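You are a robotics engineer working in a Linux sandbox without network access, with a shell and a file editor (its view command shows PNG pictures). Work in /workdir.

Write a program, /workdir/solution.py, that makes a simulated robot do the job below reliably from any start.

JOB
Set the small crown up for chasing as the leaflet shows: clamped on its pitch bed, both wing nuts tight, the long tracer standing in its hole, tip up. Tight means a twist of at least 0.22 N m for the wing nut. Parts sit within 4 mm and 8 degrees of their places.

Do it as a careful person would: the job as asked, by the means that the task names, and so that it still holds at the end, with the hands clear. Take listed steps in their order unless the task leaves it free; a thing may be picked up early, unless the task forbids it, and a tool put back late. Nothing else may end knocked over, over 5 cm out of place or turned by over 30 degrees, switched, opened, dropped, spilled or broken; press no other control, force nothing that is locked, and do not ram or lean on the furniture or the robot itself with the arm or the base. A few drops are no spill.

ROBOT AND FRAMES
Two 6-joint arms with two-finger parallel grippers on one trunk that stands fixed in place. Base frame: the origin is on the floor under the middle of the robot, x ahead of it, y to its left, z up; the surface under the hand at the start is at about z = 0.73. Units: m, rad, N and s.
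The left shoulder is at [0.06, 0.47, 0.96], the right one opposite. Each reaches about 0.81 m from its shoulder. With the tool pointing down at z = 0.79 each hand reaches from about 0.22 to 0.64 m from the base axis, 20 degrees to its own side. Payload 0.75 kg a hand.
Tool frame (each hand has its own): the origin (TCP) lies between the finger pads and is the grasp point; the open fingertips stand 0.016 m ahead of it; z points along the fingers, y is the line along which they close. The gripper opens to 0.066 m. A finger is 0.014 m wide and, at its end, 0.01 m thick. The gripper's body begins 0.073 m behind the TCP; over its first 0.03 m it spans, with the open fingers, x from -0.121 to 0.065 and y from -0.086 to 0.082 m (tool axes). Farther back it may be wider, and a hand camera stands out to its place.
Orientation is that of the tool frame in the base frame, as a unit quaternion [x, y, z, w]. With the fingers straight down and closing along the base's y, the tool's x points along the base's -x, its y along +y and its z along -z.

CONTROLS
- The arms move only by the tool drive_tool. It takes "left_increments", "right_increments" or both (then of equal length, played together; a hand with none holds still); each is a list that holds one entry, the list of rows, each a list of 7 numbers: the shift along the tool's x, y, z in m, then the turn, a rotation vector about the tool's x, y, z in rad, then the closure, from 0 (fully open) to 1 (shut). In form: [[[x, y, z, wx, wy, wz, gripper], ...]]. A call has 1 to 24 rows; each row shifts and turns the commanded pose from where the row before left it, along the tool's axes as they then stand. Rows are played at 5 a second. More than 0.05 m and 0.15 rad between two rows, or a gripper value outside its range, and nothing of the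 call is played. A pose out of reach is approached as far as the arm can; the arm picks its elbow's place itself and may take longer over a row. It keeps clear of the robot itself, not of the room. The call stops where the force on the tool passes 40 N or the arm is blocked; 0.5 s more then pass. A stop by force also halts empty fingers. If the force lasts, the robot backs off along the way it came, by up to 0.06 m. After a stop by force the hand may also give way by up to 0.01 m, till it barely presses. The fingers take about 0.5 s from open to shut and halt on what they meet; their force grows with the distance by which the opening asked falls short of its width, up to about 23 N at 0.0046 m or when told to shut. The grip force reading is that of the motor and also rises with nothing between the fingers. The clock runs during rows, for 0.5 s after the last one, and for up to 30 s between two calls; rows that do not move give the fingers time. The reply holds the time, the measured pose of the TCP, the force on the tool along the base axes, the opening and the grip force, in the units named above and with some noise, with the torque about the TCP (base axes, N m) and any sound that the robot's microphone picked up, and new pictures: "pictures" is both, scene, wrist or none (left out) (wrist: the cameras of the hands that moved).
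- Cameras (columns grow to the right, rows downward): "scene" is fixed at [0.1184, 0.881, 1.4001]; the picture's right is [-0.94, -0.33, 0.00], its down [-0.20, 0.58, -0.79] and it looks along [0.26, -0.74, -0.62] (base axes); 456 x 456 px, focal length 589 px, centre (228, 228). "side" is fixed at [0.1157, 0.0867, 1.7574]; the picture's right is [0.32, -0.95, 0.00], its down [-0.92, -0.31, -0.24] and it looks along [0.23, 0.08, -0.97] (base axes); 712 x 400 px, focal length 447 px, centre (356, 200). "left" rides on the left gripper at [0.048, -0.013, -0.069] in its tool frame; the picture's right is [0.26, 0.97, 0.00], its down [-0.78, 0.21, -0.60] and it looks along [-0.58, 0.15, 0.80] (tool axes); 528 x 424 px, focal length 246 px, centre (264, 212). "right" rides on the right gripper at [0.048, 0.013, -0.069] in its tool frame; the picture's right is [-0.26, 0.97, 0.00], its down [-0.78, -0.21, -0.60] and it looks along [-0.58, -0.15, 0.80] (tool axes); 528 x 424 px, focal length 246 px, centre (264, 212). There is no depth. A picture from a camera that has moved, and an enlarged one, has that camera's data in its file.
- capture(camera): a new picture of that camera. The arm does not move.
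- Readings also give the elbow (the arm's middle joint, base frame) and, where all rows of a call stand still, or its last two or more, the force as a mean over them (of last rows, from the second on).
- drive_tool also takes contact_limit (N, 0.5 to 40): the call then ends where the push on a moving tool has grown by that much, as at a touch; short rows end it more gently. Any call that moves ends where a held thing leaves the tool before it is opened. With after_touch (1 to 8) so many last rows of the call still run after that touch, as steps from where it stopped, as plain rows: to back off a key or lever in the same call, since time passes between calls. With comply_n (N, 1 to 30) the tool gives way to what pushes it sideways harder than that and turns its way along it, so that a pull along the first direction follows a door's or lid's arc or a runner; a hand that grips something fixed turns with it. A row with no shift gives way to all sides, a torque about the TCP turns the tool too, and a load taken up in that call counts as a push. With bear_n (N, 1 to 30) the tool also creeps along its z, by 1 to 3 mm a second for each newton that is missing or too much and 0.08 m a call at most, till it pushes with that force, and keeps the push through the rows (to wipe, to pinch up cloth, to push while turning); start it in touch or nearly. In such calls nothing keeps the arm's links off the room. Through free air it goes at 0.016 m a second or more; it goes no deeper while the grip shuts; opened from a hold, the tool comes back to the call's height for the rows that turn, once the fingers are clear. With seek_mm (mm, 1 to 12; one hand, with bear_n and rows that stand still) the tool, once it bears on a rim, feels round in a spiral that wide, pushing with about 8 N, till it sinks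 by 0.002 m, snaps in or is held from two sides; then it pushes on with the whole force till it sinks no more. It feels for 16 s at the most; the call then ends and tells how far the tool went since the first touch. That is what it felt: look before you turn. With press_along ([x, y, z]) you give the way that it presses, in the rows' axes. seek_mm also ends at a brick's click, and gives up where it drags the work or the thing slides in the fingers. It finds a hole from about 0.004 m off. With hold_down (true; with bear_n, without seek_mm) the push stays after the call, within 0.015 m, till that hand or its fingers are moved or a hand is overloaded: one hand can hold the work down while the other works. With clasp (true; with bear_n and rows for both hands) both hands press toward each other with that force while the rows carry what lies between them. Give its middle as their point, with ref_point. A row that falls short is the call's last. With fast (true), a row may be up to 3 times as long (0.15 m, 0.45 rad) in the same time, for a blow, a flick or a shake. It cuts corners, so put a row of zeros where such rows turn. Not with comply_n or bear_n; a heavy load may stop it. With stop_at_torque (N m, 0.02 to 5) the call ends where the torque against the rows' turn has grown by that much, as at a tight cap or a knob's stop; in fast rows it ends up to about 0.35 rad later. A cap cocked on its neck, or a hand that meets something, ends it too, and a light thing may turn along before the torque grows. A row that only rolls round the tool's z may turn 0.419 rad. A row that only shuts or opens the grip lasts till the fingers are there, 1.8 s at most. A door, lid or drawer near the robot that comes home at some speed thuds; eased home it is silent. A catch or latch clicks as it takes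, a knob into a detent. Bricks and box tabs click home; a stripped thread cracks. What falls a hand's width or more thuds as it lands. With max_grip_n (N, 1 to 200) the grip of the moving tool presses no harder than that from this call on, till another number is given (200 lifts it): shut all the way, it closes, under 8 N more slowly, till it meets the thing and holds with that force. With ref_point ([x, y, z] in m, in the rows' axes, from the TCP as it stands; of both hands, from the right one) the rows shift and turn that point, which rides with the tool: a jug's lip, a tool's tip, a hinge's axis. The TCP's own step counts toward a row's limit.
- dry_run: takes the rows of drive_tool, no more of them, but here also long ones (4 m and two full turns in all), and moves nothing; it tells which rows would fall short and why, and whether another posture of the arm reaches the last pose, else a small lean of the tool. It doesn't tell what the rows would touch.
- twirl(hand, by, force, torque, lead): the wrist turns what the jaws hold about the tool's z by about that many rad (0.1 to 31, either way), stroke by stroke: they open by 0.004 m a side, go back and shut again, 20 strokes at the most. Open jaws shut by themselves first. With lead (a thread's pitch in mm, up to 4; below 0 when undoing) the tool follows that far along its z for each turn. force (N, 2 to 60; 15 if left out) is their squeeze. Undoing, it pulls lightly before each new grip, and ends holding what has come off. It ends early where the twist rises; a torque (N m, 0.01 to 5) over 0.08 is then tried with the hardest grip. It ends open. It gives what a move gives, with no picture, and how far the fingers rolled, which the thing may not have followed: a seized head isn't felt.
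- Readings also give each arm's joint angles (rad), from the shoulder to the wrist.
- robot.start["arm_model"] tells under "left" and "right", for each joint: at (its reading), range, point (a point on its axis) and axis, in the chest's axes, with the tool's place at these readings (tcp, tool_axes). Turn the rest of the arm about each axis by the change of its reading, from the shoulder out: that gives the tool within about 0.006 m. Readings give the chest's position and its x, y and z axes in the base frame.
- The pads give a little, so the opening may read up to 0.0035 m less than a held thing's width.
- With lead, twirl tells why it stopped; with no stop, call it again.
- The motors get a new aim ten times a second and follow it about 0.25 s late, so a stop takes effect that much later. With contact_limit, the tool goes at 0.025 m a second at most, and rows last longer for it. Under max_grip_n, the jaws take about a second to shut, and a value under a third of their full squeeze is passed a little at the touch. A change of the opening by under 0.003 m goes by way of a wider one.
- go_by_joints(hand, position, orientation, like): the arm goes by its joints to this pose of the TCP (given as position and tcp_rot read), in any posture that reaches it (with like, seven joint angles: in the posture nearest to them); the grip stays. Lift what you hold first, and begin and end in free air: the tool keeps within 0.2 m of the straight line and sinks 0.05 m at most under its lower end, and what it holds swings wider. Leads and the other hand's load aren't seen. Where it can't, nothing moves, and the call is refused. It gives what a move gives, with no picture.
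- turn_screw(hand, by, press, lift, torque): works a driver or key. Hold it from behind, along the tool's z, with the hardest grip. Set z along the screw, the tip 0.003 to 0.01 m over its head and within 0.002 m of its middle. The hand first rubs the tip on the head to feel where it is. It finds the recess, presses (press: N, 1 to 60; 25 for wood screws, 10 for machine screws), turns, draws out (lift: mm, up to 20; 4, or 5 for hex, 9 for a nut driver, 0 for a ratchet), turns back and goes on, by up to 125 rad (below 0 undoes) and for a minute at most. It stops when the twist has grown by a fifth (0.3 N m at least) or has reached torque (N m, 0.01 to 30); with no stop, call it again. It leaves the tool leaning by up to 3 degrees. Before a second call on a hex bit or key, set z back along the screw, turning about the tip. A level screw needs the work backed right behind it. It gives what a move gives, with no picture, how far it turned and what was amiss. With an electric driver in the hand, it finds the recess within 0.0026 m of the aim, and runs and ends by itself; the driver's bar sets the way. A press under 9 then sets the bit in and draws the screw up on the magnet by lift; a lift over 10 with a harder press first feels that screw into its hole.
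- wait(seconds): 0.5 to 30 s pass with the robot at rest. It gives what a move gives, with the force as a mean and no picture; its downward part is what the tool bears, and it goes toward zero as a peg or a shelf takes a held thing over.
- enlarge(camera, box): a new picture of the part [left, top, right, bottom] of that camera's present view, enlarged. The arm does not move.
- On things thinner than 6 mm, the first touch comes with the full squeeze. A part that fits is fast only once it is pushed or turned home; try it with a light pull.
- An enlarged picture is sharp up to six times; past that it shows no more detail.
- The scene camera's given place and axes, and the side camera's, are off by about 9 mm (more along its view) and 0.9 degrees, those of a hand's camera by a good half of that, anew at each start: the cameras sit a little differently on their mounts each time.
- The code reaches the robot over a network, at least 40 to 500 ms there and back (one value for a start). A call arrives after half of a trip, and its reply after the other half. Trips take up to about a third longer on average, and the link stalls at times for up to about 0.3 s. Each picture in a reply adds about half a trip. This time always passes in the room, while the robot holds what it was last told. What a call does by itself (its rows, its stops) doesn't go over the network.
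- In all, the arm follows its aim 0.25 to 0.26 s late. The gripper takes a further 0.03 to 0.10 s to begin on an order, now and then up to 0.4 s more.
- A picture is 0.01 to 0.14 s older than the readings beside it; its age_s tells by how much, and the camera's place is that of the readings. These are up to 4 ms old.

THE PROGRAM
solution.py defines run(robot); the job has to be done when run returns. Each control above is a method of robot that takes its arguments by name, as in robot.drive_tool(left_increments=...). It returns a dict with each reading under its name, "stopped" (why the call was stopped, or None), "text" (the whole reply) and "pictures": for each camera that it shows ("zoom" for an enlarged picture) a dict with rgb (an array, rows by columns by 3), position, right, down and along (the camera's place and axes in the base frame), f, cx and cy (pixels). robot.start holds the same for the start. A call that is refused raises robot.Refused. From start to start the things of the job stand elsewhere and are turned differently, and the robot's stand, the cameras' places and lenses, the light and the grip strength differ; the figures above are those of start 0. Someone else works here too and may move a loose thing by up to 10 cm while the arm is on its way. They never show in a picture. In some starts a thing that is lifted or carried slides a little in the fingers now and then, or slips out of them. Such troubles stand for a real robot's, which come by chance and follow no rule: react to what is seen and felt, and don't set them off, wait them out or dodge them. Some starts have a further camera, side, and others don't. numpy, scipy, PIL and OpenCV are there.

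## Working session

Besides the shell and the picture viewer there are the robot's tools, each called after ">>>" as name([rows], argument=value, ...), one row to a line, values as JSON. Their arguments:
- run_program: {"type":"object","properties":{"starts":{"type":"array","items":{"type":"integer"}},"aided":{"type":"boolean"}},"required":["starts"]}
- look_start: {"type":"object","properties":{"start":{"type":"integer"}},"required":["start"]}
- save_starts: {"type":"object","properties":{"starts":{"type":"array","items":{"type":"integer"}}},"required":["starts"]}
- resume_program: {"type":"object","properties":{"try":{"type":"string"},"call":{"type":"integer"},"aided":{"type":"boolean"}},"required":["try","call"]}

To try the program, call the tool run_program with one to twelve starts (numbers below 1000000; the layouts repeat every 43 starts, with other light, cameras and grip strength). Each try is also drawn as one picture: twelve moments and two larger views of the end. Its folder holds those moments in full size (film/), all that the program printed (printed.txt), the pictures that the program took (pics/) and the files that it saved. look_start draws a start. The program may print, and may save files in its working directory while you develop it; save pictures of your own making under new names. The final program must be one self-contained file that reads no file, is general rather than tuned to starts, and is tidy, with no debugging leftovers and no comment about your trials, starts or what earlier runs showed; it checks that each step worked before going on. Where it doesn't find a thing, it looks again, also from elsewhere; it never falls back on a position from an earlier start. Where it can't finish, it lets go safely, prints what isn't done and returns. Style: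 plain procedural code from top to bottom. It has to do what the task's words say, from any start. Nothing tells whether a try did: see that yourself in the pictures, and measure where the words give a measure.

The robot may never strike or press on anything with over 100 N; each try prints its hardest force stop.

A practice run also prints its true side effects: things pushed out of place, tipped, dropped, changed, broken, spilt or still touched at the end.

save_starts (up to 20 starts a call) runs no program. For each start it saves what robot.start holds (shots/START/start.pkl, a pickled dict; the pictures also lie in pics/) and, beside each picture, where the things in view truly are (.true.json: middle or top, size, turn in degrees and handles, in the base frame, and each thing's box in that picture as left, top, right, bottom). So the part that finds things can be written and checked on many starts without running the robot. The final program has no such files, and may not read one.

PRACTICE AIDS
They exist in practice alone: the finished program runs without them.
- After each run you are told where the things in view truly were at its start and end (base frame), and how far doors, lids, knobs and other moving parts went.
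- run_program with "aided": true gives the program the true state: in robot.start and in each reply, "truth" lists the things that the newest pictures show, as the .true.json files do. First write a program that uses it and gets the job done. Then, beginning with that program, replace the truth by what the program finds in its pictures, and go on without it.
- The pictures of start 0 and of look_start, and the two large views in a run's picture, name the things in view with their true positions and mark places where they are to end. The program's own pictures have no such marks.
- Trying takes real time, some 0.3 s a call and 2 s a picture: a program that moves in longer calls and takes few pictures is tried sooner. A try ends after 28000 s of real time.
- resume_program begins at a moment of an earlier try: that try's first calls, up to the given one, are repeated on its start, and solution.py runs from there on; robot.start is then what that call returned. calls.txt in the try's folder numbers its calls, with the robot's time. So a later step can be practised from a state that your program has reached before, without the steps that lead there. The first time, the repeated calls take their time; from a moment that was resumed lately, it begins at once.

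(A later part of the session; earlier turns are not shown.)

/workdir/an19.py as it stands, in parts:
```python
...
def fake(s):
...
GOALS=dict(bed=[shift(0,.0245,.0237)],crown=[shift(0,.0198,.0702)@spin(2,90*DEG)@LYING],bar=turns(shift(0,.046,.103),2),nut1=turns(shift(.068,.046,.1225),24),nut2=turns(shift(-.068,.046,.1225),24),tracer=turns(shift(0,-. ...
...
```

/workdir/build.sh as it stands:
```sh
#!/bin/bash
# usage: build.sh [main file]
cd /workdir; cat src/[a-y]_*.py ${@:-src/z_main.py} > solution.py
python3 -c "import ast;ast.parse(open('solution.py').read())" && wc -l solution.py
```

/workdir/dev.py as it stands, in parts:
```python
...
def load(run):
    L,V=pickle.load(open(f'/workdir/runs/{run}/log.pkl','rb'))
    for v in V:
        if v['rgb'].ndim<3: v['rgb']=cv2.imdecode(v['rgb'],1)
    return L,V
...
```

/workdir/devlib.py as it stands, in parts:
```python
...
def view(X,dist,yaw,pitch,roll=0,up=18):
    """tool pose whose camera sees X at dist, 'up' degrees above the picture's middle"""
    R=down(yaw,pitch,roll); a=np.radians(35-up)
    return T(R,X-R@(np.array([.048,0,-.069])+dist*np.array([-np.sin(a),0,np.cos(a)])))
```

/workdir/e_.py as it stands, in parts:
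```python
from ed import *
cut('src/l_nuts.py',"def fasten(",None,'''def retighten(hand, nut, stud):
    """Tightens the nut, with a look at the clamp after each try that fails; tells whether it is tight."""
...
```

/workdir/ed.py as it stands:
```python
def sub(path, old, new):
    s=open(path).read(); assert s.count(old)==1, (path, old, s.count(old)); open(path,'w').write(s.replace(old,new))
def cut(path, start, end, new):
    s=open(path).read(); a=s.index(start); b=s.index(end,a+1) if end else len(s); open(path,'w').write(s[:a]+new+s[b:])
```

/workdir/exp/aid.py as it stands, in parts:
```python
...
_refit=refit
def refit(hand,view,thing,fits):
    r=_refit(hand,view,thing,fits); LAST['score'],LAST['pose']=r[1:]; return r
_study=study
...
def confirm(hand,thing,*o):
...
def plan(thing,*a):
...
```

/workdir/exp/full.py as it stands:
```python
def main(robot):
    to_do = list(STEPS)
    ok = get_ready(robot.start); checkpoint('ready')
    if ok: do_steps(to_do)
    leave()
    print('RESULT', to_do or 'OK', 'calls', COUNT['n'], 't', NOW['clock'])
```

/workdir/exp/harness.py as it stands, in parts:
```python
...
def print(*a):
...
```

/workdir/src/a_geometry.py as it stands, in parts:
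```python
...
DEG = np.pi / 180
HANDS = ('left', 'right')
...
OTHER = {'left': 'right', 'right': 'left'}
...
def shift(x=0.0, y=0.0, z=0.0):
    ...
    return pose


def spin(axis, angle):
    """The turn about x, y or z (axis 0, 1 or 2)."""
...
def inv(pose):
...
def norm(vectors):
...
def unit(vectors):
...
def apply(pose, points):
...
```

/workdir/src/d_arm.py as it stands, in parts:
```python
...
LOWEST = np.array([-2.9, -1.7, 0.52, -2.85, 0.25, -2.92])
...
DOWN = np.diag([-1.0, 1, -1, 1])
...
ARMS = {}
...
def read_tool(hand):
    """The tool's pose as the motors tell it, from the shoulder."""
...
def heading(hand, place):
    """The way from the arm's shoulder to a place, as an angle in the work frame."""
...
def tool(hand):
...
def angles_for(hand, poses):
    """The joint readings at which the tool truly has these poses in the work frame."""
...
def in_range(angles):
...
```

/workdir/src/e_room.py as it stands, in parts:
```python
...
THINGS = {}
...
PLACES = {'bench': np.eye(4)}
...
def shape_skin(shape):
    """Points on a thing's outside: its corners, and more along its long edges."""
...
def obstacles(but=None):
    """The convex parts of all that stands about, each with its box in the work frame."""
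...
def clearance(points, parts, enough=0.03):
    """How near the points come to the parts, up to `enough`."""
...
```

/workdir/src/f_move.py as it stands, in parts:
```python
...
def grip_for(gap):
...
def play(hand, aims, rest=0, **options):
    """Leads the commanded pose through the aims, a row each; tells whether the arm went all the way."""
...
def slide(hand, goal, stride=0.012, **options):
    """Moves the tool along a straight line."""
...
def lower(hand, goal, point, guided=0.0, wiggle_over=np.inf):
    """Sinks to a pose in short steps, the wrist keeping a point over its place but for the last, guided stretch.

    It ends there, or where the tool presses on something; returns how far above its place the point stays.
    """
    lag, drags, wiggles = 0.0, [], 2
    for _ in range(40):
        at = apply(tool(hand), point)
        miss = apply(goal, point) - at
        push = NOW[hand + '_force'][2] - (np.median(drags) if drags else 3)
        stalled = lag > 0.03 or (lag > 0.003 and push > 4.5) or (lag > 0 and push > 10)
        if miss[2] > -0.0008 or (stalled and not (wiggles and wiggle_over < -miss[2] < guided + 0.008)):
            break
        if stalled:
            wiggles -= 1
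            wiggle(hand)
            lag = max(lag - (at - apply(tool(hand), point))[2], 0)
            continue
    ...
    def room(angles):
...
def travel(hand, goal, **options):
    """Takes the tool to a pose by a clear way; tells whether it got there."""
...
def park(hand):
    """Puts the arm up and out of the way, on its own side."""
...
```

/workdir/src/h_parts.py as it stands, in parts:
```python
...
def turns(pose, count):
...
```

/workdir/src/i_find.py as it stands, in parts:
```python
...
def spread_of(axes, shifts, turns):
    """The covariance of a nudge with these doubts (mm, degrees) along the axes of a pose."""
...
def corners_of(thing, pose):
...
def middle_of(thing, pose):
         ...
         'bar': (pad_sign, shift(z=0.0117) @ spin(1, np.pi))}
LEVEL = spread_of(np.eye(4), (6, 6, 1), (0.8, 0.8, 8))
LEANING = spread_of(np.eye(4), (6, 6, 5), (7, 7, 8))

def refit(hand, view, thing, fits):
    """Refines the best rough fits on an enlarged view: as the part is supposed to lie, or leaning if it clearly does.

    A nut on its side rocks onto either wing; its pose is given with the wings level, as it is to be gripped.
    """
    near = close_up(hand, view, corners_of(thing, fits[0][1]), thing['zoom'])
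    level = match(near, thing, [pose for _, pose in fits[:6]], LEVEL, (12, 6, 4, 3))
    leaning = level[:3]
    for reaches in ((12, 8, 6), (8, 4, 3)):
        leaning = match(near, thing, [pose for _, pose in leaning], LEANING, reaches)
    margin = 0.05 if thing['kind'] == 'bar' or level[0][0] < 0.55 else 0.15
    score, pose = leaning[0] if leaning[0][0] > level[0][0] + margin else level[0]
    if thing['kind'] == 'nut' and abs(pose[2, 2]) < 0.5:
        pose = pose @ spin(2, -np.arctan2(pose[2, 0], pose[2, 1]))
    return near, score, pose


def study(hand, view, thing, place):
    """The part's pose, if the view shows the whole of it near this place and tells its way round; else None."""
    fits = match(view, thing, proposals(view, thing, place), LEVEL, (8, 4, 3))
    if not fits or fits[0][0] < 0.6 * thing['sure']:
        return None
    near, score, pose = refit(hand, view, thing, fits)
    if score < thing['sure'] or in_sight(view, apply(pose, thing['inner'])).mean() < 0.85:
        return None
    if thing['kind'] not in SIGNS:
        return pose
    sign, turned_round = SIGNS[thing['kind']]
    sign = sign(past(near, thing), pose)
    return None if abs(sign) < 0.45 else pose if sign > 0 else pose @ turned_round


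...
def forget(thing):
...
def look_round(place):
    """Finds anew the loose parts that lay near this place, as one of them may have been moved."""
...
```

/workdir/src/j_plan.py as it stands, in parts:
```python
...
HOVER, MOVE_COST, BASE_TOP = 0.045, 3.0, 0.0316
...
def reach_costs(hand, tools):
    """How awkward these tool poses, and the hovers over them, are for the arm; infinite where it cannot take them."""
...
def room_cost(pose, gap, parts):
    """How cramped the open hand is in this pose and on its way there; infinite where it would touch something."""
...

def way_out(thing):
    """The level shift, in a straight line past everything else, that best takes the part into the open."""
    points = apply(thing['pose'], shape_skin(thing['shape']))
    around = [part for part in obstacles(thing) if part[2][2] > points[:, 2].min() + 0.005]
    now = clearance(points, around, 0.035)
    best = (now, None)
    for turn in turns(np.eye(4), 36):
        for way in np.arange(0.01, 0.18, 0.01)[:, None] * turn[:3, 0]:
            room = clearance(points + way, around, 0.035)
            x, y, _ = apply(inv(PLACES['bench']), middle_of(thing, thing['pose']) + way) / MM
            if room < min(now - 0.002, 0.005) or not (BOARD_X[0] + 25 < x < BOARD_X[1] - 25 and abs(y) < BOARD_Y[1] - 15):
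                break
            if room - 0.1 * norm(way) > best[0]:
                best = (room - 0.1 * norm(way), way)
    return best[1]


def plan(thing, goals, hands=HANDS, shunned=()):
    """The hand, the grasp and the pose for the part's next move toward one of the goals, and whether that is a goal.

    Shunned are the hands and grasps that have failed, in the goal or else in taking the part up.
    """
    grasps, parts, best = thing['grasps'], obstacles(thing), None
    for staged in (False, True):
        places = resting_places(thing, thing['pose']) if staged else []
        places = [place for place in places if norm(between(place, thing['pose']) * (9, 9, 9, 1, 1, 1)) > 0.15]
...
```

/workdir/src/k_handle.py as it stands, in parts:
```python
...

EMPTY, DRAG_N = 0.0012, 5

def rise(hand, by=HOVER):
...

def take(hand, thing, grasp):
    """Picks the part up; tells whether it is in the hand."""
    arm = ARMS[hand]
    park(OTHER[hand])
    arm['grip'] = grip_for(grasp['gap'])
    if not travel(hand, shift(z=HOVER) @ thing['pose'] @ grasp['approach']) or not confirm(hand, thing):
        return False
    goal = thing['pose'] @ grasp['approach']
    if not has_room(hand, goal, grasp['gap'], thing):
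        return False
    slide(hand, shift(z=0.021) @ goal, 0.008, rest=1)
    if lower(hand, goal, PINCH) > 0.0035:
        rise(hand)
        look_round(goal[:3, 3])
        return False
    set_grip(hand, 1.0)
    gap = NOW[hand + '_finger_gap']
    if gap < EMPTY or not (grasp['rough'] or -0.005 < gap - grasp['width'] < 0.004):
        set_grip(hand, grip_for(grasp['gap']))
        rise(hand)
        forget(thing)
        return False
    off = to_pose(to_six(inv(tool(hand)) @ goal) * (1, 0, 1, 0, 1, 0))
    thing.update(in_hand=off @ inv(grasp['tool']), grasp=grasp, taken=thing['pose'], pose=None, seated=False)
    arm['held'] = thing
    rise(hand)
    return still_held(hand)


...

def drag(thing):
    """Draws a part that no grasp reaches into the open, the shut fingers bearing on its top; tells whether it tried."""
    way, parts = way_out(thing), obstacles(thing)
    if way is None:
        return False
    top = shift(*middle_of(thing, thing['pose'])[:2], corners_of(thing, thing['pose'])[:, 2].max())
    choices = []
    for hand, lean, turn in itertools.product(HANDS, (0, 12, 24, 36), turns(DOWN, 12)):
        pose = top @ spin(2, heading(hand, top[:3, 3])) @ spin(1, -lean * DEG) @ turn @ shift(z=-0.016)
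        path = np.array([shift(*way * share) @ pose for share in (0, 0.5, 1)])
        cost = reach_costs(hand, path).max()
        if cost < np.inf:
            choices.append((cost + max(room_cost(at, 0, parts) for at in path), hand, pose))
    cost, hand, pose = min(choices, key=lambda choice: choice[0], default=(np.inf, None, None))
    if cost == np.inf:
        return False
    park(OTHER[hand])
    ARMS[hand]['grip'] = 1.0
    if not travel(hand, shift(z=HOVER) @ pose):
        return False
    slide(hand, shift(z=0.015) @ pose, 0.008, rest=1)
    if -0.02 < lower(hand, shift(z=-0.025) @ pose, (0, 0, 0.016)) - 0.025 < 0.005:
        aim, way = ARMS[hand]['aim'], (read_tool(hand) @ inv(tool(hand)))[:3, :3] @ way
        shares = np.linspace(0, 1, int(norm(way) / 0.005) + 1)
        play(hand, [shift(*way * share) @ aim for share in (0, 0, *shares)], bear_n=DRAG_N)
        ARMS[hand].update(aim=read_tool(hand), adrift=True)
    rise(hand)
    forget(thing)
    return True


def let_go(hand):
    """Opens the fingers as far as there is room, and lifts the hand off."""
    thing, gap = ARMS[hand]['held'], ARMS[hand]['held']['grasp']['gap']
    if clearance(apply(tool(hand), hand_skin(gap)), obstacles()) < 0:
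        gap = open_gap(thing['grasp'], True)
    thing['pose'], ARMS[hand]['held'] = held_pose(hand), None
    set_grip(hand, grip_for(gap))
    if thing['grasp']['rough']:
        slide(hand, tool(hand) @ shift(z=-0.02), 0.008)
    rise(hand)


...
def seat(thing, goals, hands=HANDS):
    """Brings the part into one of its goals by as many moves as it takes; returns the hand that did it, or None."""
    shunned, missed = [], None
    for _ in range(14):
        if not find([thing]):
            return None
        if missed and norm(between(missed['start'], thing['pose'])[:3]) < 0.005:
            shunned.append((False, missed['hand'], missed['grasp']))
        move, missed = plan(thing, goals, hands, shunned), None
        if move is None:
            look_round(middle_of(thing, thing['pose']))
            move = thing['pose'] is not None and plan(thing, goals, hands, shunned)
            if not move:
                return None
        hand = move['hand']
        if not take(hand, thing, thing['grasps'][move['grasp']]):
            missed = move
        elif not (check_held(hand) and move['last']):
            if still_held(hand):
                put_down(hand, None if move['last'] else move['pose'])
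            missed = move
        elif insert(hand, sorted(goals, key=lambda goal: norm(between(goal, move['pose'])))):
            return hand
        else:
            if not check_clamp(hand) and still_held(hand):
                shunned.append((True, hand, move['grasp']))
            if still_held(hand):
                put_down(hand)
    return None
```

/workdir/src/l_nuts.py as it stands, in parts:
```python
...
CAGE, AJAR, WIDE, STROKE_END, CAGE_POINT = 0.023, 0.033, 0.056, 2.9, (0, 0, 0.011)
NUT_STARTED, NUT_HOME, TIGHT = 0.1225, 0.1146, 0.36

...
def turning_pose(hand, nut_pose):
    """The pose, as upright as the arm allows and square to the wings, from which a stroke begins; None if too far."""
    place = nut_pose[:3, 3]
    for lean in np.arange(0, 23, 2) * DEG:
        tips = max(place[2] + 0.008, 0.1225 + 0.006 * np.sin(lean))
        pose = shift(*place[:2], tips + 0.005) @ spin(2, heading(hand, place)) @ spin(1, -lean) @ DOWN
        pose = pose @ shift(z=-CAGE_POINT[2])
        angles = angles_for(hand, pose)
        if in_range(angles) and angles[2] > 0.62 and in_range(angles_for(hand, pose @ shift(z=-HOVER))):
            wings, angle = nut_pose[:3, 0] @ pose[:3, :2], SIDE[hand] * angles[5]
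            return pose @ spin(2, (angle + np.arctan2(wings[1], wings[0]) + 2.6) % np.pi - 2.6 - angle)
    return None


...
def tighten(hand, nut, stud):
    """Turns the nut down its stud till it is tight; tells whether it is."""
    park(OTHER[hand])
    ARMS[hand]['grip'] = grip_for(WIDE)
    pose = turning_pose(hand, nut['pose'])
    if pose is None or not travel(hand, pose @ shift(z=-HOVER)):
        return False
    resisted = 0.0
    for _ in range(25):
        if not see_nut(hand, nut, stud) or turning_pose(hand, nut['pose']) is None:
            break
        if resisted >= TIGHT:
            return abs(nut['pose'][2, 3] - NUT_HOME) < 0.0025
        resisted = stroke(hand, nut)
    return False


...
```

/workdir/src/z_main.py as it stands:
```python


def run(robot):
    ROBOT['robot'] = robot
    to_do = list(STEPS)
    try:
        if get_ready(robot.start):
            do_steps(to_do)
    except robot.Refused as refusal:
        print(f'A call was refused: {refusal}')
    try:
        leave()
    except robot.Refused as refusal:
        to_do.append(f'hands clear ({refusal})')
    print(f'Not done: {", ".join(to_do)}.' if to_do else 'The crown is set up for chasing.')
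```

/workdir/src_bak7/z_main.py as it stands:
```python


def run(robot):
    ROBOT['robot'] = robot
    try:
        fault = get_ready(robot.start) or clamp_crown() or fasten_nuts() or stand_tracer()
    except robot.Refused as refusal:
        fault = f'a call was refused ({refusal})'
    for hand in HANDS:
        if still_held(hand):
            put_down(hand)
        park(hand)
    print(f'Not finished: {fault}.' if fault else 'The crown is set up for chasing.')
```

```bash
cd /workdir; cat an56.py; ls -la runs/046_start46/; grep -l "study tracer" runs/0[34]*/dev.txt | xargs grep -H "study tracer" | grep -v " 1[789]\.[0-9]\]\| 2[01]\.[0-9]\]\| 1[789]\. \]\| 2[01]\. \]" | cut -c1-170
```

```text
# study again offline: kind, runs
from dev import *
import glob
kind=sys.argv[1]
for d in sorted(sum([glob.glob(f'runs/{p}*') for p in sys.argv[2:]],[])):
    if not os.path.exists(d+'/log.pkl'): continue
    L,V=pickle.load(open(d+'/log.pkl','rb'))
    for k,v in enumerate(V):
        if 'study '+kind not in v.get('tags',[]) or not v.get('new') or v['fit'][1] is None: continue
        THINGS.clear()
        for n,p in v['things'].items(): new_thing(n,n.split()[-1])['pose']=p
        t=THINGS[kind]; u=V[k-1] if v['f']>300 else v
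        view,near=[revive(dict(x,rgb=cv2.imdecode(x['rgb'],1))) for x in (u,v)]
        refit.__globals__["close_up"]=lambda *a: near
        sp=spot(view,t)
        if not sp: print(d[5:],v['n'],'no spot'); continue
        place=min(sp,key=lambda s:norm((s[1]-middle_of(t,v['fit'][1]))[:2]))[1]
        fits=match(view,t,proposals(view,t,place),LEVEL,(8,4,3))
        if not fits: print(d[5:],v['n'],'no fits'); continue
        _,sc,pose=refit(v['hand'],view,t,fits)
        e=lambda p:Rotation.from_matrix(p[:3,:3]).as_euler('xyz',degrees=True).round()
        print(d[5:],v['n'],'s%.2f'%sc,(middle_of(t,pose)*1e3).round(),e(pose),'sign %.2f'%SIGNS[kind][0](near,pose),'was',(middle_of(t,v['fit'][1])*1e3).round(),e(v['fit'][1]),[x.get('tilt') for x in v['truth'] or [] if x['name']=='clamp bar'])
total 5644
drwxr-xr-x   2 agent agent    4096 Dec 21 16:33 .
drwxr-xr-x 118 agent agent    4096 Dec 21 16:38 ..
-rw-r--r--   1 agent agent   20751 Jan  1  1970 calls.txt
-rw-r--r--   1 agent agent  490089 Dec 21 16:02 ck_bar.pkl
-rw-r--r--   1 agent agent  487759 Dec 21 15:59 ck_bed.pkl
-rw-r--r--   1 agent agent  488937 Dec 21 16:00 ck_crown.pkl
-rw-r--r--   1 agent agent  493119 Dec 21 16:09 ck_nut.pkl
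-rw-r--r--   1 agent agent  491255 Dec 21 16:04 ck_other_nut.pkl
-rw-r--r--   1 agent agent  486338 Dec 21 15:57 ck_ready.pkl
-rw-r--r--   1 agent agent  493522 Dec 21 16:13 ck_tight_nut.pkl
-rw-r--r--   1 agent agent  493050 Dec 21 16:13 ck_tight_other_nut.pkl
-rw-r--r--   1 agent agent  496042 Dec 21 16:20 ck_tracer.pkl
-rw-r--r--   1 agent agent   17828 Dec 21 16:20 dev.txt
-rw-r--r--   1 agent agent 1180499 Jan  1  1970 film.png
-rw-r--r--   1 agent agent      29 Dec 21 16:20 printed.txt
-rw-r--r--   1 agent agent   95475 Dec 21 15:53 solution.py
runs/036_start6/dev.txt:#63  study tracer s0.54 [ 134.4 -284.2   25.6] [-174.5   81.1 -175. ] T[1.6 0.8 6.6] y-90.0 t90
runs/038_start52/dev.txt:#571  study tracer s0.77 [-32.1 -84.1  36.4] [  0.8  88.9 -29.6] T[ 0.  -0.2 -0.6] y-120.0 t90
runs/038_start52/dev.txt:#577  study tracer s0.74 [-32.  -83.9  36.6] [  2.   88.8 -28.4] T[ 0.1  0.  -0.4] y-120.0 t90
runs/038_start52/dev.txt:#583  study tracer s0.75 [-32.1 -83.9  36.7] [  5.2  88.9 -25.2] T[ 0.1 -0.  -0.3] y-120.0 t90
runs/038_start52/dev.txt:#589  study tracer s0.75 [-32.3 -84.   36.7] [  0.8  88.9 -29.5] T[-0.1 -0.1 -0.3] y-120.0 t90
runs/038_start52/dev.txt:#595  study tracer s0.76 [-32.1 -84.   36.5] [ -2.8  88.8 -33.2] T[ 0.  -0.2 -0.5] y-120.0 t90
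runs/038_start52/dev.txt:#601  study tracer s0.75 [-32.1 -83.9  36.4] [ -2.3  88.8 -32.6] T[ 0.1 -0.  -0.6] y-120.0 t90
runs/038_start52/dev.txt:#607  study tracer s0.76 [-32.1 -83.8  36.4] [  1.6  89.  -28.7] T[ 0.   0.1 -0.6] y-120.0 t90
runs/038_start52/dev.txt:#613  study tracer s0.72 [-32.2 -83.9  36.4] [  3.7  89.  -26.7] T[ 0.   0.  -0.6] y-120.0 t90
runs/038_start52/dev.txt:#619  study tracer s0.75 [-32.1 -84.   36.6] [ -0.1  88.9 -30.4] T[ 0.1 -0.1 -0.4] y-120.0 t90
runs/038_start52/dev.txt:#625  study tracer s0.74 [-32.2 -83.9  36.6] [ -1.8  88.9 -32.2] T[-0.1 -0.  -0.4] y-120.0 t90
runs/038_start52/dev.txt:#631  study tracer s0.76 [-32.  -83.9  36.5] [ -0.7  88.8 -31.1] T[ 0.2  0.  -0.5] y-120.0 t90
runs/038_start52/dev.txt:#637  study tracer s0.76 [-32.1 -84.1  36.6] [ -2.   88.9 -32.4] T[ 0.1 -0.2 -0.4] y-120.0 t90
runs/038_start66/dev.txt:#573  study tracer s0.66 [ 121.4 -238.9    5. ] [28.9 89.8 29.7] T[-0.4 -0.9 -0. ] y-89.0 t90
runs/038_start77/dev.txt:#396  study tracer s0.62 NONE [ 131. -286.    5.] T[ 132 -285   19] y-90.0 t90
runs/038_start77/dev.txt:#631  study tracer s0.74 [-31.3 -83.2  36.7] [  8.3  88.9 -23.2] T[-0.1  0.7 -0.3] y-121.0 t90
runs/038_start77/dev.txt:#637  study tracer s0.73 [-31.  -83.1  36.8] [  1.6  89.  -29.8] T[ 0.2  0.8 -0.2] y-121.0 t90
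runs/038_start77/dev.txt:#643  study tracer s0.74 [-31.2 -83.2  36.9] [  5.1  89.  -26.3] T[-0.   0.7 -0.1] y-121.0 t90
runs/038_start77/dev.txt:#649  study tracer s0.75 [-31.3 -83.3  36.6] [ 10.8  88.9 -20.6] T[-0.1  0.6 -0.4] y-121.0 t90
runs/038_start77/dev.txt:#655  study tracer s0.75 [-31.1 -83.2  36.7] [  9.7  88.9 -21.7] T[ 0.1  0.7 -0.2] y-121.0 t90
runs/038_start77/dev.txt:#661  study tracer s0.77 [-31.1 -83.5  36.8] [ -2.8  88.9 -34.2] T[ 0.1  0.4 -0.2] y-121.0 t90
runs/038_start77/dev.txt:#667  study tracer s0.75 [-31.1 -83.2  36.7] [  5.8  88.9 -25.6] T[ 0.1  0.7 -0.3] y-121.0 t90
runs/038_start77/dev.txt:#673  study tracer s0.73 [-31.4 -83.3  36.7] [  9.   88.9 -22.4] T[-0.2  0.6 -0.3] y-121.0 t90
runs/038_start77/dev.txt:#679  study tracer s0.75 [-31.1 -83.2  36.6] [  6.6  89.  -24.8] T[ 0.1  0.7 -0.4] y-121.0 t90
runs/038_start77/dev.txt:#685  study tracer s0.76 [-31.3 -83.1  36.7] [  1.6  88.9 -29.8] T[-0.1  0.8 -0.3] y-121.0 t90
runs/038_start77/dev.txt:#691  study tracer s0.75 [-31.2 -83.2  36.8] [ -2.6  88.9 -34. ] T[-0.1  0.7 -0.2] y-121.0 t90
runs/038_start77/dev.txt:#697  study tracer s0.75 [-31.3 -82.9  36.7] [  9.5  88.9 -21.9] T[-0.1  1.  -0.3] y-121.0 t90
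runs/046_start43/dev.txt:#63  study tracer s0.68 [ 133.5 -285.5   14.3] [-48.   87.4 -48.2] T[ 0.7 -0.5 -4.7] y-90.0 t90
runs/046_start46/dev.txt:#64  study tracer s0.62 [ 134.2 -283.4   14.7] [-51.1  88.  -51.4] T[ 1.4  1.6 -4.3] y-90.0 t90
runs/046_start46/dev.txt:#740  study tracer s0.60 [ -94.  -300.5    4.4] [  88.9    0.5 -150. ] T[-0.1 -0.3 -0.6] y30.0 t90
runs/047_start45/dev.txt:#136  study tracer s0.69 [ 148.9 -178.9    5.1] [62.1 89.6 93.2] T[0.  1.2 0.1] y-59.0 t90
runs/047_start45/dev.txt:#152  study tracer s0.70 [ 129.1 -141.7    4.9] [-19.6  89.7  12.5] T[ 0.3  0.4 -0.1] y-58.0 t90
runs/047_start63/dev.txt:#135  study tracer s0.54 [ 147.5 -182.4   12.4] [ 93.1   4.9 121.2] T[-3.3 -2.3  7.4] y-58.0 t90
```

```bash
cd /workdir; python3 - <<'E'
from ed import *
sub('src/f_move.py',"(np.median(drags) if drags else 3)","(max(np.median(drags), 0) if drags else 3)")
sub('src/i_find.py','''LEVEL = spread_of(''','''# The ways in which a part can be turned that only a close look tells apart.
TWINS = {'tracer': [flip @ roll for flip in (np.eye(4), spin(0, np.pi)) for roll in (np.eye(4), spin(2, 90 * DEG))]}
LEVEL = spread_of(''')
sub('src/i_find.py','def refit(hand, view, thing, fits):','def refit(hand, view, thing, fits, twins=(np.eye(4),)):')
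sub('src/i_find.py',"[pose for _, pose in fits[:6]], LEVEL","[pose @ twin for _, pose in fits[:6] for twin in twins], LEVEL")
sub('src/i_find.py',"near, score, pose = refit(hand, view, thing, fits)","near, score, pose = refit(hand, view, thing, fits, TWINS.get(thing['kind'], [np.eye(4)]))")
sub('exp/aid.py',"def refit(hand,view,thing,fits):\n    r=_refit(hand,view,thing,fits);","def refit(*a):\n    r=_refit(*a);")
sub('an56.py',"refit(v['hand'],view,t,fits)","refit(v['hand'],view,t,fits,TWINS.get(kind,[np.eye(4)]))")
cut('src/k_handle.py','def drag(thing):','def let_go(hand):','''def drag(thing):
    """Draws a part that no grasp reaches into the open, the shut fingers bearing on its top; tells whether it tried."""
    way, parts, choices = way_out(thing), obstacles(thing), []
    if way is None:
        return False
    top = shift(*middle_of(thing, thing['pose'])[:2], corners_of(thing, thing['pose'])[:, 2].max())
    for hand, lean, turn in itertools.product(HANDS, (0, 12, 24, 36), turns(DOWN, 12)):
        pose = top @ spin(2, heading(hand, top[:3, 3])) @ spin(1, -lean * DEG) @ turn @ shift(*-FINGERTIPS)
        path = np.array([shift(*way * share) @ pose for share in (0, 0.5, 1)])
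        cost = reach_costs(hand, path).max()
        if cost < np.inf:
            choices.append((cost + max(room_cost(at, 0, parts) for at in path), hand, pose))
    cost, hand, pose = min(choices, key=lambda choice: choice[0], default=(np.inf, None, None))
    if cost == np.inf:
        return False
    on_part = inv(thing['pose']) @ pose
    if not approach(hand, thing, on_part, 0.05):
        return True
    pose = thing['pose'] @ on_part
    ARMS[hand]['grip'] = 1.0
    slide(hand, shift(z=0.015) @ pose, 0.008, rest=1)
    if 0.003 < lower(hand, shift(z=-0.015) @ pose, FINGERTIPS) < 0.02:
        aim, way = ARMS[hand]['aim'], (read_tool(hand) @ inv(tool(hand)))[:3, :3] @ way
        shares = np.linspace(0, 1.15, int(norm(way) / 0.004))
        play(hand, [shift(*way * share) @ aim for share in (0, 0, *shares)], bear_n=5)
        ARMS[hand].update(aim=read_tool(hand), adrift=True)
    rise(hand)
    forget(thing)
    return True


''')
sub('src/k_handle.py','EMPTY, DRAG_N = 0.0012, 5','EMPTY, FINGERTIPS = 0.0012, np.array([0, 0, 0.016])')
sub('src/k_handle.py','''def take(hand, thing, grasp):
    """Picks the part up; tells whether it is in the hand."""
    arm = ARMS[hand]
    park(OTHER[hand])
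    arm['grip'] = grip_for(grasp['gap'])
    if not travel(hand, shift(z=HOVER) @ thing['pose'] @ grasp['approach']) or not confirm(hand, thing):
        return False
''','''def approach(hand, thing, on_part, gap):
    """Takes the open hand over this pose on the part; tells whether it got there and sees the part still in place."""
    park(OTHER[hand])
    ARMS[hand]['grip'] = grip_for(gap)
    return travel(hand, shift(z=HOVER) @ thing['pose'] @ on_part) and confirm(hand, thing)


def take(hand, thing, grasp):
    """Picks the part up; tells whether it is in the hand."""
    if not approach(hand, thing, grasp['approach'], grasp['gap']):
        return False
''')
sub('src/k_handle.py',"    arm['held'] = thing\n","    ARMS[hand]['held'] = thing\n")
sub('src/k_handle.py','''        move, missed = plan(thing, goals, hands, shunned), None
        if move is None:
            look_round(middle_of(thing, thing['pose']))
            move = thing['pose'] is not None and plan(thing, goals, hands, shunned)
            if not move:
                return None
''','''        move, missed = plan(thing, goals, hands, shunned), None
        if move is None:
            look_round(middle_of(thing, thing['pose']))
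            if thing['pose'] is None or not (plan(thing, goals, hands, shunned) or drag(thing)):
                return None
            continue
''')
sub('src/l_nuts.py','''in_range(angles_for(hand, pose @ shift(z=-HOVER))):''','''in_range(angles_for(hand, pose @ shift(z=-OVER_NUT))):''')
sub('src/l_nuts.py','''travel(hand, pose @ shift(z=-HOVER)):''','''travel(hand, pose @ shift(z=-OVER_NUT)):''')
sub('src/l_nuts.py','''NUT_STARTED, NUT_HOME, TIGHT = 0.1225, 0.1146, 0.36''','''OVER_NUT, NUT_STARTED, NUT_HOME, TIGHT = 0.035, 0.1225, 0.1146, 0.36''')
E
python3 an56.py tracer 047 046_start4 038_start77 038_start52 036_start6 | cut -c1-150
cat > an65.py <<'E'
from an19 import *
for f in sys.argv[1:]:
  for s,n,P,r in pickle.load(open(f,'rb')):
    if n.startswith('nut'): continue
    c=fake(s)
    for m,g in GOALS.items():
        if m==n: break
        THINGS[m]['pose']=g[0]
    t=THINGS[n]; t['pose']=P; t0=time.time(); w=way_out(t); t1=time.time()-t0
    drag.__globals__['approach']=lambda hand,thing,on,gap: print('   ',hand,'lean',np.arccos(-(thing['pose']@on)[2,2])//DEG,end=' ')
    d=drag(t); p=None
    if w is not None: t['pose']=shift(*w)@P; p=plan(t,GOALS[n])
    print(s,n,(middle_of(t,P)*1e3).round(),None if w is None else (w*1e3).round(),'%.1fs'%t1,d,p and round(p['cost'],1),flush=True)
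E
python3 an65.py bad1.pkl
```

```text
046_start43 63 s0.69 [ 132. -286.   19.] [-63.  89. -63.] sign 2.25 was [ 134. -286.   14.] [-48.  87. -48.] [13]
046_start44 61 s0.69 [ 132. -285.   18.] [132.  89. 132.] sign 2.14 was [ 132. -285.   18.] [128.  89. 128.] [0]
046_start45 61 s0.74 [ 133. -284.   19.] [-78.  89. -78.] sign 2.20 was [ 133. -284.   19.] [-75.  89. -75.] [0]
046_start48 61 s0.69 [ 133. -285.   19.] [70. 89. 70.] sign 2.25 was [ 133. -285.   19.] [70. 89. 70.] [0]
047_start45 63 s0.74 [ 133. -284.   19.] [-79.  89. -79.] sign 2.18 was [ 133. -284.   19.] [-79.  89. -79.] [0]
047_start45 136 s0.69 [ 149. -179.    5.] [-62. -90. -87.] sign 2.41 was [ 149. -179.    5.] [62. 90. 93.] [0]
047_start45 152 s0.70 [ 129. -142.    5.] [-20.  90.  13.] sign 2.13 was [ 129. -142.    5.] [-20.  90.  13.] [0]
047_start58 75 s0.73 [ 133. -284.   19.] [-58.  89. -59.] sign 2.17 was [ 133. -284.   19.] [-58.  89. -59.] [0]
047_start58 159 s0.68 [ 134. -284.   19.] [69. 89. 70.] sign 2.48 was [ 134. -284.   19.] [66. 89. 67.] [0]
047_start63 61 s0.66 [ 133. -285.   20.] [-59.  89. -59.] sign 2.48 was [ 133. -285.   20.] [-59.  89. -59.] [0]
047_start63 135 s0.54 [ 148. -182.   12.] [119. -84.  92.] sign 2.71 was [ 148. -182.   12.] [ 93.   5. 121.] [0]
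    left lean nan 27 crown [-118.  212.   26.] [-6.  8.  0.] 0.0s True 9.8
    right lean 0.0 42 tracer [ 148. -321.    5.] [-15. -26.   0.] 0.0s True 10.7
    right lean 11.0 14 tracer [ 146. -322.    5.] [-15. -26.   0.] 0.0s True 10.8
    left lean 0.0 14 bed [133. -16.  15.] [30.  0.  0.] 0.1s True 3.6
5 bar [ -23. -145.    7.] None 0.0s False None
39 bar [  11. -146.    7.] None 0.0s False None
    right lean 11.0 40 bar [  18. -144.    7.] [-10.  -2.   0.] 0.0s True None
    right lean 11.0 5 bar [ -12. -144.    7.] [-10.  -2.   0.] 0.0s True None
11 bar [  21. -147.    7.] None 0.0s False None
    left lean nan 27 crown [-115.  260.   26.] [-9. 49.  0.] 0.0s True 9.4
    right lean 0.0 27 tracer [ 145. -249.    5.] [ 7. 39.  0.] 0.0s True 13.1
    right lean 11.0 3 tracer [ 145. -324.    5.] [-19. -23.   0.] 0.0s True 10.8
    right lean 0.0 30 bar [  13. -144.    7.] [-10.  -2.   0.] 0.0s True None
    left lean 11.0 14 bed [127. -80.  15.] [30.  0.  0.] 0.1s True 4.8
    right lean 0.0 8 bar [  16. -149.    7.] [9. 3. 0.] 0.0s True None
    left lean 0.0 33 bed [119. 150.  15.] [14. 38.  0.] 0.1s True 8.8
    right lean 0.0 10 tracer [ 151. -322.    5.] [-15. -26.   0.] 0.0s True 13.2
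8 bar [  36. -146.    7.] None 0.0s False None
    left lean nan 7 crown [-116.  266.   26.] [-9. 49.  0.] 0.0s True 9.4
11 bar [ -28. -147.    7.] None 0.0s False None
    left lean 0.0 30 bed [ 33. 275.  15.] [30.  0.  0.] 0.1s True 11.3
39 bar [ -32. -145.    7.] None 0.0s False None
    right lean 0.0 27 tracer [ 152. -242.    5.] [ 0. 20.  0.] 0.0s True 13.1
    left lean nan 33 crown [-114.  209.   26.] [-10.   0.   0.] 0.0s True 10.0
    right lean 11.0 11 bar [  14. -142.    7.] [-9. -3.  0.] 0.0s True None
    left lean nan 34 crown [-117.  260.   26.] [-7. 39.  0.] 0.0s True 9.7
    left lean 24.0 33 bed [165.  42.  15.] [-28. 158.   0.] 0.1s True 8.8/workdir/an65.py:10: RuntimeWarning: invalid value encountered in arccos
  drag.__globals__['approach']=lambda hand,thing,on,gap: print('   ',hand,'lean',np.arccos(-(thing['pose']@on)[2,2])//DEG,end=' ')
```

```bash
cd /workdir; python3 - <<'E'
from ed import *
cut('src/j_plan.py','def way_out(thing):','def plan(thing, goals','''def way_out(thing):
    """The level shift, in a straight line past everything else, that best takes the part into the open; or None."""
    points = shape_skin(thing['shape'])
    points = apply(thing['pose'], points[np.argsort(points[:, np.ptp(points, axis=0).argmax()])])
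    around = [part for part in obstacles(thing) if part[2][2] > points[:, 2].min() + 0.005]

    def rooms(way):
        return np.array([clearance(piece + way, around) for piece in np.array_split(points, 6)])

    now = rooms(0)
    best = (now.mean(), None)
    for turn in turns(np.eye(4), 72):
        for way in np.arange(0.01, 0.16, 0.01)[:, None] * turn[:3, 0]:
            room, (x, y, _) = rooms(way), apply(inv(PLACES['bench']), middle_of(thing, thing['pose']) + way)
            if room.min() < min(now.min() - 0.002, 0.005) or not (-0.125 < x < 0.195 and abs(y) < 0.355):
                break
            if room.mean() - 0.04 * norm(way) > best[0]:
                best = (room.mean() - 0.04 * norm(way), way)
    return best[1]


''')
sub('src/i_find.py','''def refit(hand''','''def settled(view, thing, pose):
    """The pose moved away from the camera till the part lies on something."""
    points, parts = apply(pose, shape_skin(thing['shape'])), obstacles(thing)
    ray = unit(middle_of(thing, pose) - view['camera'][:3, 3])
    by = next((by for by in np.arange(0, 0.015, 0.001) if clearance(points + by * ray, parts) < 0.001), 0)
    return shift(*by * ray) @ pose


def refit(hand''')
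sub('src/i_find.py','''    return near, score, pose
''','''    return near, score, pose if thing['seated'] else settled(near, thing, pose)
''')
sub('an65.py',"print('   ',hand,'lean',np.arccos(-(thing['pose']@on)[2,2])//DEG,end=' ')","print('   ',hand,end=' ')")
sub('an56.py',"        t=THINGS[kind];","        ARMS.setdefault('left',dict(held=None)).setdefault('foot',shift(-.35,.4,.215)); ARMS['left']['shoulder']=np.array([.06,.47,.96])\n        t=THINGS[kind];")
E
python3 an56.py tracer 047 036_start6 | cut -c1-150; python3 an56.py bar 046 042 | cut -c1-150;  python3 an65.py bad1.pkl
```

```text
047_start45 63 s0.74 [ 133. -284.   19.] [-79.  89. -79.] sign 2.18 was [ 133. -284.   19.] [-79.  89. -79.] [0]
047_start45 136 s0.69 [ 149. -179.    5.] [-62. -90. -87.] sign 2.41 was [ 149. -179.    5.] [62. 90. 93.] [0]
047_start45 152 s0.70 [ 129. -142.    5.] [-20.  90.  13.] sign 2.13 was [ 129. -142.    5.] [-20.  90.  13.] [0]
047_start58 75 s0.73 [ 133. -284.   19.] [-58.  89. -59.] sign 2.17 was [ 133. -284.   19.] [-58.  89. -59.] [0]
047_start58 159 s0.68 [ 134. -284.   19.] [69. 89. 70.] sign 2.48 was [ 134. -284.   19.] [66. 89. 67.] [0]
047_start63 61 s0.66 [ 133. -285.   20.] [-59.  89. -59.] sign 2.48 was [ 133. -285.   20.] [-59.  89. -59.] [0]
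047_start63 135 s0.54 [ 151. -181.    7.] [119. -84.  92.] sign 2.69 was [ 148. -182.   12.] [ 93.   5. 121.] [0]
042_start110 52 s0.77 [  28. -239.    6.] [  -1.    1. -171.] sign 1.00 was [  28. -239.    6.] [  -1.    1. -171.] [0]
042_start114 56 s0.77 [ 130. -233.    7.] [   0.   -1. -169.] sign 1.00 was [ 130. -233.    7.] [   0.   -1. -169.] [0]
042_start114 128 s0.84 [ 131. -233.    6.] [-0. -0. 11.] sign 1.00 was [ 131. -233.    6.] [-0. -0. 11.] [0]
042_start13 52 s0.85 [ 136. -139.    8.] [-0. -0. 83.] sign 1.00 was [ 136. -139.    8.] [-0. -0. 83.] [0]
042_start7 67 s0.77 [187. -72.   6.] [ 0. -1. 82.] sign 1.00 was [187. -72.   6.] [ 0. -1. 82.] [0]
042_start77 52 s0.79 [  14. -268.   10.] [-6. -3. 60.] sign 1.00 was [  14. -268.   10.] [-6. -3. 60.] [7]
042_start78 54 s0.83 [ -36. -251.    6.] [   2.    1. -160.] sign 1.00 was [ -36. -251.    6.] [   2.    1. -160.] [0]
042_start80 52 s0.81 [ -28. -268.   11.] [-0. -5. 96.] sign 1.00 was [ -28. -268.   11.] [-0. -5. 96.] [5]
042_start80 166 s0.82 [  -6. -244.   11.] [ 89.  -0. 136.] sign -0.43 was [   5. -249.    3.] [  2.  14. -38.] [90]
042_start80 169 s0.81 [  -6. -245.   12.] [ 90.   0. 136.] sign -0.87 was [  -2. -239.   16.] [ -4.  -0. -44.] [90]
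042_start80 171 s0.81 [  -7. -246.   12.] [ 94.   0. 136.] sign -1.26 was [  -3. -251.    8.] [ -0.  -0. -40.] [90]
042_start80 183 s0.80 [  -4. -243.   12.] [ 90.   0. -44.] sign 1.26 was [  -4. -242.   16.] [  0.   0. 140.] [90]
042_start80 186 s0.81 [  -6. -245.   12.] [ 90.   0. 136.] sign -0.91 was [  -0. -239.   17.] [  4.   0. -44.] [90]
042_start80 188 s0.79 [  -7. -246.   11.] [ 94.   0. 136.] sign -1.25 was [  -3. -241.   16.] [  0.   0. 139.] [90]
042_start80 191 s0.80 [  -4. -243.   11.] [ 90.   0. -44.] sign 1.55 was [  -6. -253.    7.] [  3.   4. 136.] [90]
042_start80 194 s0.80 [  -6. -245.   12.] [ 90.   0. 136.] sign -0.84 was [  -1. -240.   16.] [  4.   0. 136.] [90]
042_start80 196 s0.82 [  -4. -243.   12.] [ 87.   0. -44.] sign 1.23 was [  -3. -250.    8.] [  0.   0. 140.] [90]
042_start80 216 s0.81 [  -6. -245.   12.] [ 89.   0. 136.] sign -0.39 was [  -2. -241.    7.] [ -0.   0. 138.] [90]
042_start80 219 s0.80 [  -6. -245.   12.] [ 90.   0. 136.] sign -0.80 was [  -5. -235.    8.] [  4.   0. 136.] [90]
042_start80 222 s0.82 [  -7. -246.   11.] [ 94.   0. 136.] sign -1.49 was [  -1. -240.   17.] [  4.  -1. 136.] [90]
042_start80 225 s0.79 [  -6. -246.   11.] [ 92.   0. 136.] sign -1.57 was [   1. -243.   10.] [  0.  -2. -44.] [90]
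042_start80 228 s0.81 [  -6. -245.   12.] [ 90.   0. 136.] sign -0.84 was [  -5. -235.    8.] [  4.  -0. 136.] [90]
042_start80 230 s0.82 [  -7. -246.   11.] [ 94.   0. 136.] sign -1.23 was [  -3. -242.   16.] [  0.   0. 139.] [90]
042_start80 232 s0.78 [  -5. -243.   12.] [ 90.  -0. -44.] sign 0.66 was [  -1. -242.    7.] [  0.  -0. 136.] [90]
042_start80 236 s0.81 [  -6. -245.   12.] [ 90.   0. 136.] sign -0.83 was [  -5. -235.    8.] [ -4.   0. -44.] [90]
042_start80 239 s0.83 [  -7. -246.   11.] [ 95.   0. 136.] sign -1.50 was [  -2. -240.   14.] [ -3.  -1. -44.] [90]
042_start80 256 s0.81 [  -4. -243.   11.] [ 90.  -0. -44.] sign 1.27 was [  -1. -240.   16.] [  0.  -0. -44.] [90]
042_start80 259 s0.81 [  -6. -245.   12.] [ 90.   0. 136.] sign -0.72 was [  -5. -236.    7.] [  8.   0. 136.] [90]
042_start80 261 s0.82 [  -5. -243.   12.] [ 88.   0. -44.] sign 1.23 was [  -7. -246.   16.] [ -0.   0. -41.] [90]
042_start80 265 s0.81 [  -5. -244.   12.] [ 84.  -1. -44.] sign 0.70 was [  -1. -240.   16.] [  0.  -0. 136.] [90]
042_start80 269 s0.80 [  -6. -245.   12.] [ 90.   0. 136.] sign -0.78 was [  -5. -235.    8.] [  4.  -0. 136.] [90]
042_start80 272 s0.83 [  -7. -246.   11.] [ 95.   0. 136.] sign -1.49 was [  -1. -240.   16.] [ -3.   0. -44.] [90]
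046_start43 54 s0.71 [ 129. -197.    9.] [-13.   1. -38.] sign 1.00 was [ 129. -197.    9.] [-13.   1. -38.] [13]
046_start44 52 s0.80 [ -22. -241.    6.] [ -0.  -0. 136.] sign 1.00 was [ -22. -241.    6.] [ -0.  -0. 136.] [0]
046_start44 130 s0.79 [ -21. -304.    6.] [ -2.  -0. -44.] sign 1.00 was [ -21. -304.    6.] [ -2.  -0. -44.] [0]
046_start44 133 s0.84 [ -21. -304.    7.] [  1.   0. -44.] sign 1.00 was [ -21. -304.    7.] [  1.   0. -44.] [0]
046_start45 52 s0.82 [160. -66.   7.] [   0.    1. -105.] sign 1.00 was [160. -66.   7.] [   0.    1. -105.] [0]
046_start48 52 s0.85 [  21. -190.   16.] [-0. -0.  0.] sign 1.00 was [  21. -190.   16.] [-0. -0.  0.] [0]
046_start51 52 s0.82 [  20. -189.   14.] [ -3.   1. 180.] sign 1.00 was [  20. -189.   14.] [ -3.   1. 180.] [0]
046_start58 66 s0.80 [ 137. -107.    7.] [ -0.   1. -78.] sign 1.00 was [ 137. -107.    7.] [ -0.   1. -78.] [0]
046_start63 52 s0.85 [ -11. -350.    7.] [   0.    1. -177.] sign 1.00 was [ -11. -350.    7.] [   0.    1. -177.] [0]
046_start63 162 s0.83 [-110.  -69.    6.] [-0. -0. 91.] sign 1.00 was [-110.  -69.    6.] [-0. -0. 91.] [0]
046_start63 166 s0.84 [-110.  -69.    8.] [  2.   0. -89.] sign 1.00 was [-110.  -69.    8.] [  2.   0. -89.] [0]
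046_start65 60 s0.85 [ -40. -342.    7.] [-0. -1.  1.] sign 1.00 was [ -40. -342.    7.] [-0. -1.  1.] [0]
    left 27 crown [-118.  212.   26.] [-6.  8.  0.] 0.2s True 9.8
    right 42 tracer [ 148. -321.    5.] [-21. -21.   0.] 0.2s True 11.1
    right 14 tracer [ 146. -322.    5.] [ -3. -20.   0.] 0.2s True 11.2
    left 14 bed [133. -16.  15.] [20.  0.  0.] 0.4s True 3.6
    right 5 bar [ -23. -145.    7.] [-100.   -9.    0.] 0.2s True 6.6
    right 39 bar [  11. -146.    7.] [-130.    0.    0.] 0.2s True 3.0
    right 40 bar [  18. -144.    7.] [-130.    0.    0.] 0.2s True 5.2
    right 5 bar [ -12. -144.    7.] [-110.  -10.    0.] 0.2s True 6.6
    right 11 bar [  21. -147.    7.] [100.   0.   0.] 0.2s True 6.9
    left 27 crown [-115.  260.   26.] [-10.   0.   0.] 0.2s True 9.9
    right 27 tracer [ 145. -249.    5.] [10. 28.  0.] 0.2s True 13.1
    right 3 tracer [ 145. -324.    5.] [ -8. -18.   0.] 0.2s True 11.1
    right 30 bar [  13. -144.    7.] [100.  -9.   0.] 0.2s True 3.4
    left 14 bed [127. -80.  15.] [30.  0.  0.] 0.4s True 4.8
    right 8 bar [  16. -149.    7.] [100.   0.   0.] 0.2s True 6.9
    left 33 bed [119. 150.  15.] [23. 19.  0.] 0.4s True 8.8
    right 10 tracer [ 151. -322.    5.] [ -0. -20.   0.] 0.2s True 13.7
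    right 8 bar [  36. -146.    7.] [80. -7.  0.] 0.2s True 6.8
    left 7 crown [-116.  266.   26.] [-9. 49.  0.] 0.2s True 9.4
    right 11 bar [ -28. -147.    7.] [-90.   0.   0.] 0.2s True 3.9
    left 30 bed [ 33. 275.  15.] [20.  3.  0.] 0.5s True 11.3
    right 39 bar [ -32. -145.    7.] [-90.  -8.   0.] 0.2s True 3.0
    right 27 tracer [ 152. -242.    5.] [ 3. 20.  0.] 0.3s True 13.1
    left 33 crown [-114.  209.   26.] [-10. -17.   0.] 0.2s True 9.5
    right 11 bar [  14. -142.    7.] [100.  -9.   0.] 0.2s True 6.8
    left 34 crown [-117.  260.   26.] [-8.  6.  0.] 0.2s True 10.3
    left 33 bed [165.  42.  15.] [-21. 118.   0.] 0.2s True 8.8
```

```bash
cd /workdir; cat >> exp/aid.py <<'E'
_drag=drag
def drag(thing):
    w=way_out(thing); m=middle_of(thing,thing['pose']); r=_drag(thing); P(' DRAG',thing['name'],r,(m*1e3).round(),None if w is None else (w*1e3).round()); return r
E
./build.sh exp/harness.py exp/aid.py exp/full.py; awk 'length>120' src/*.py
```

```text
2082 solution.py
```

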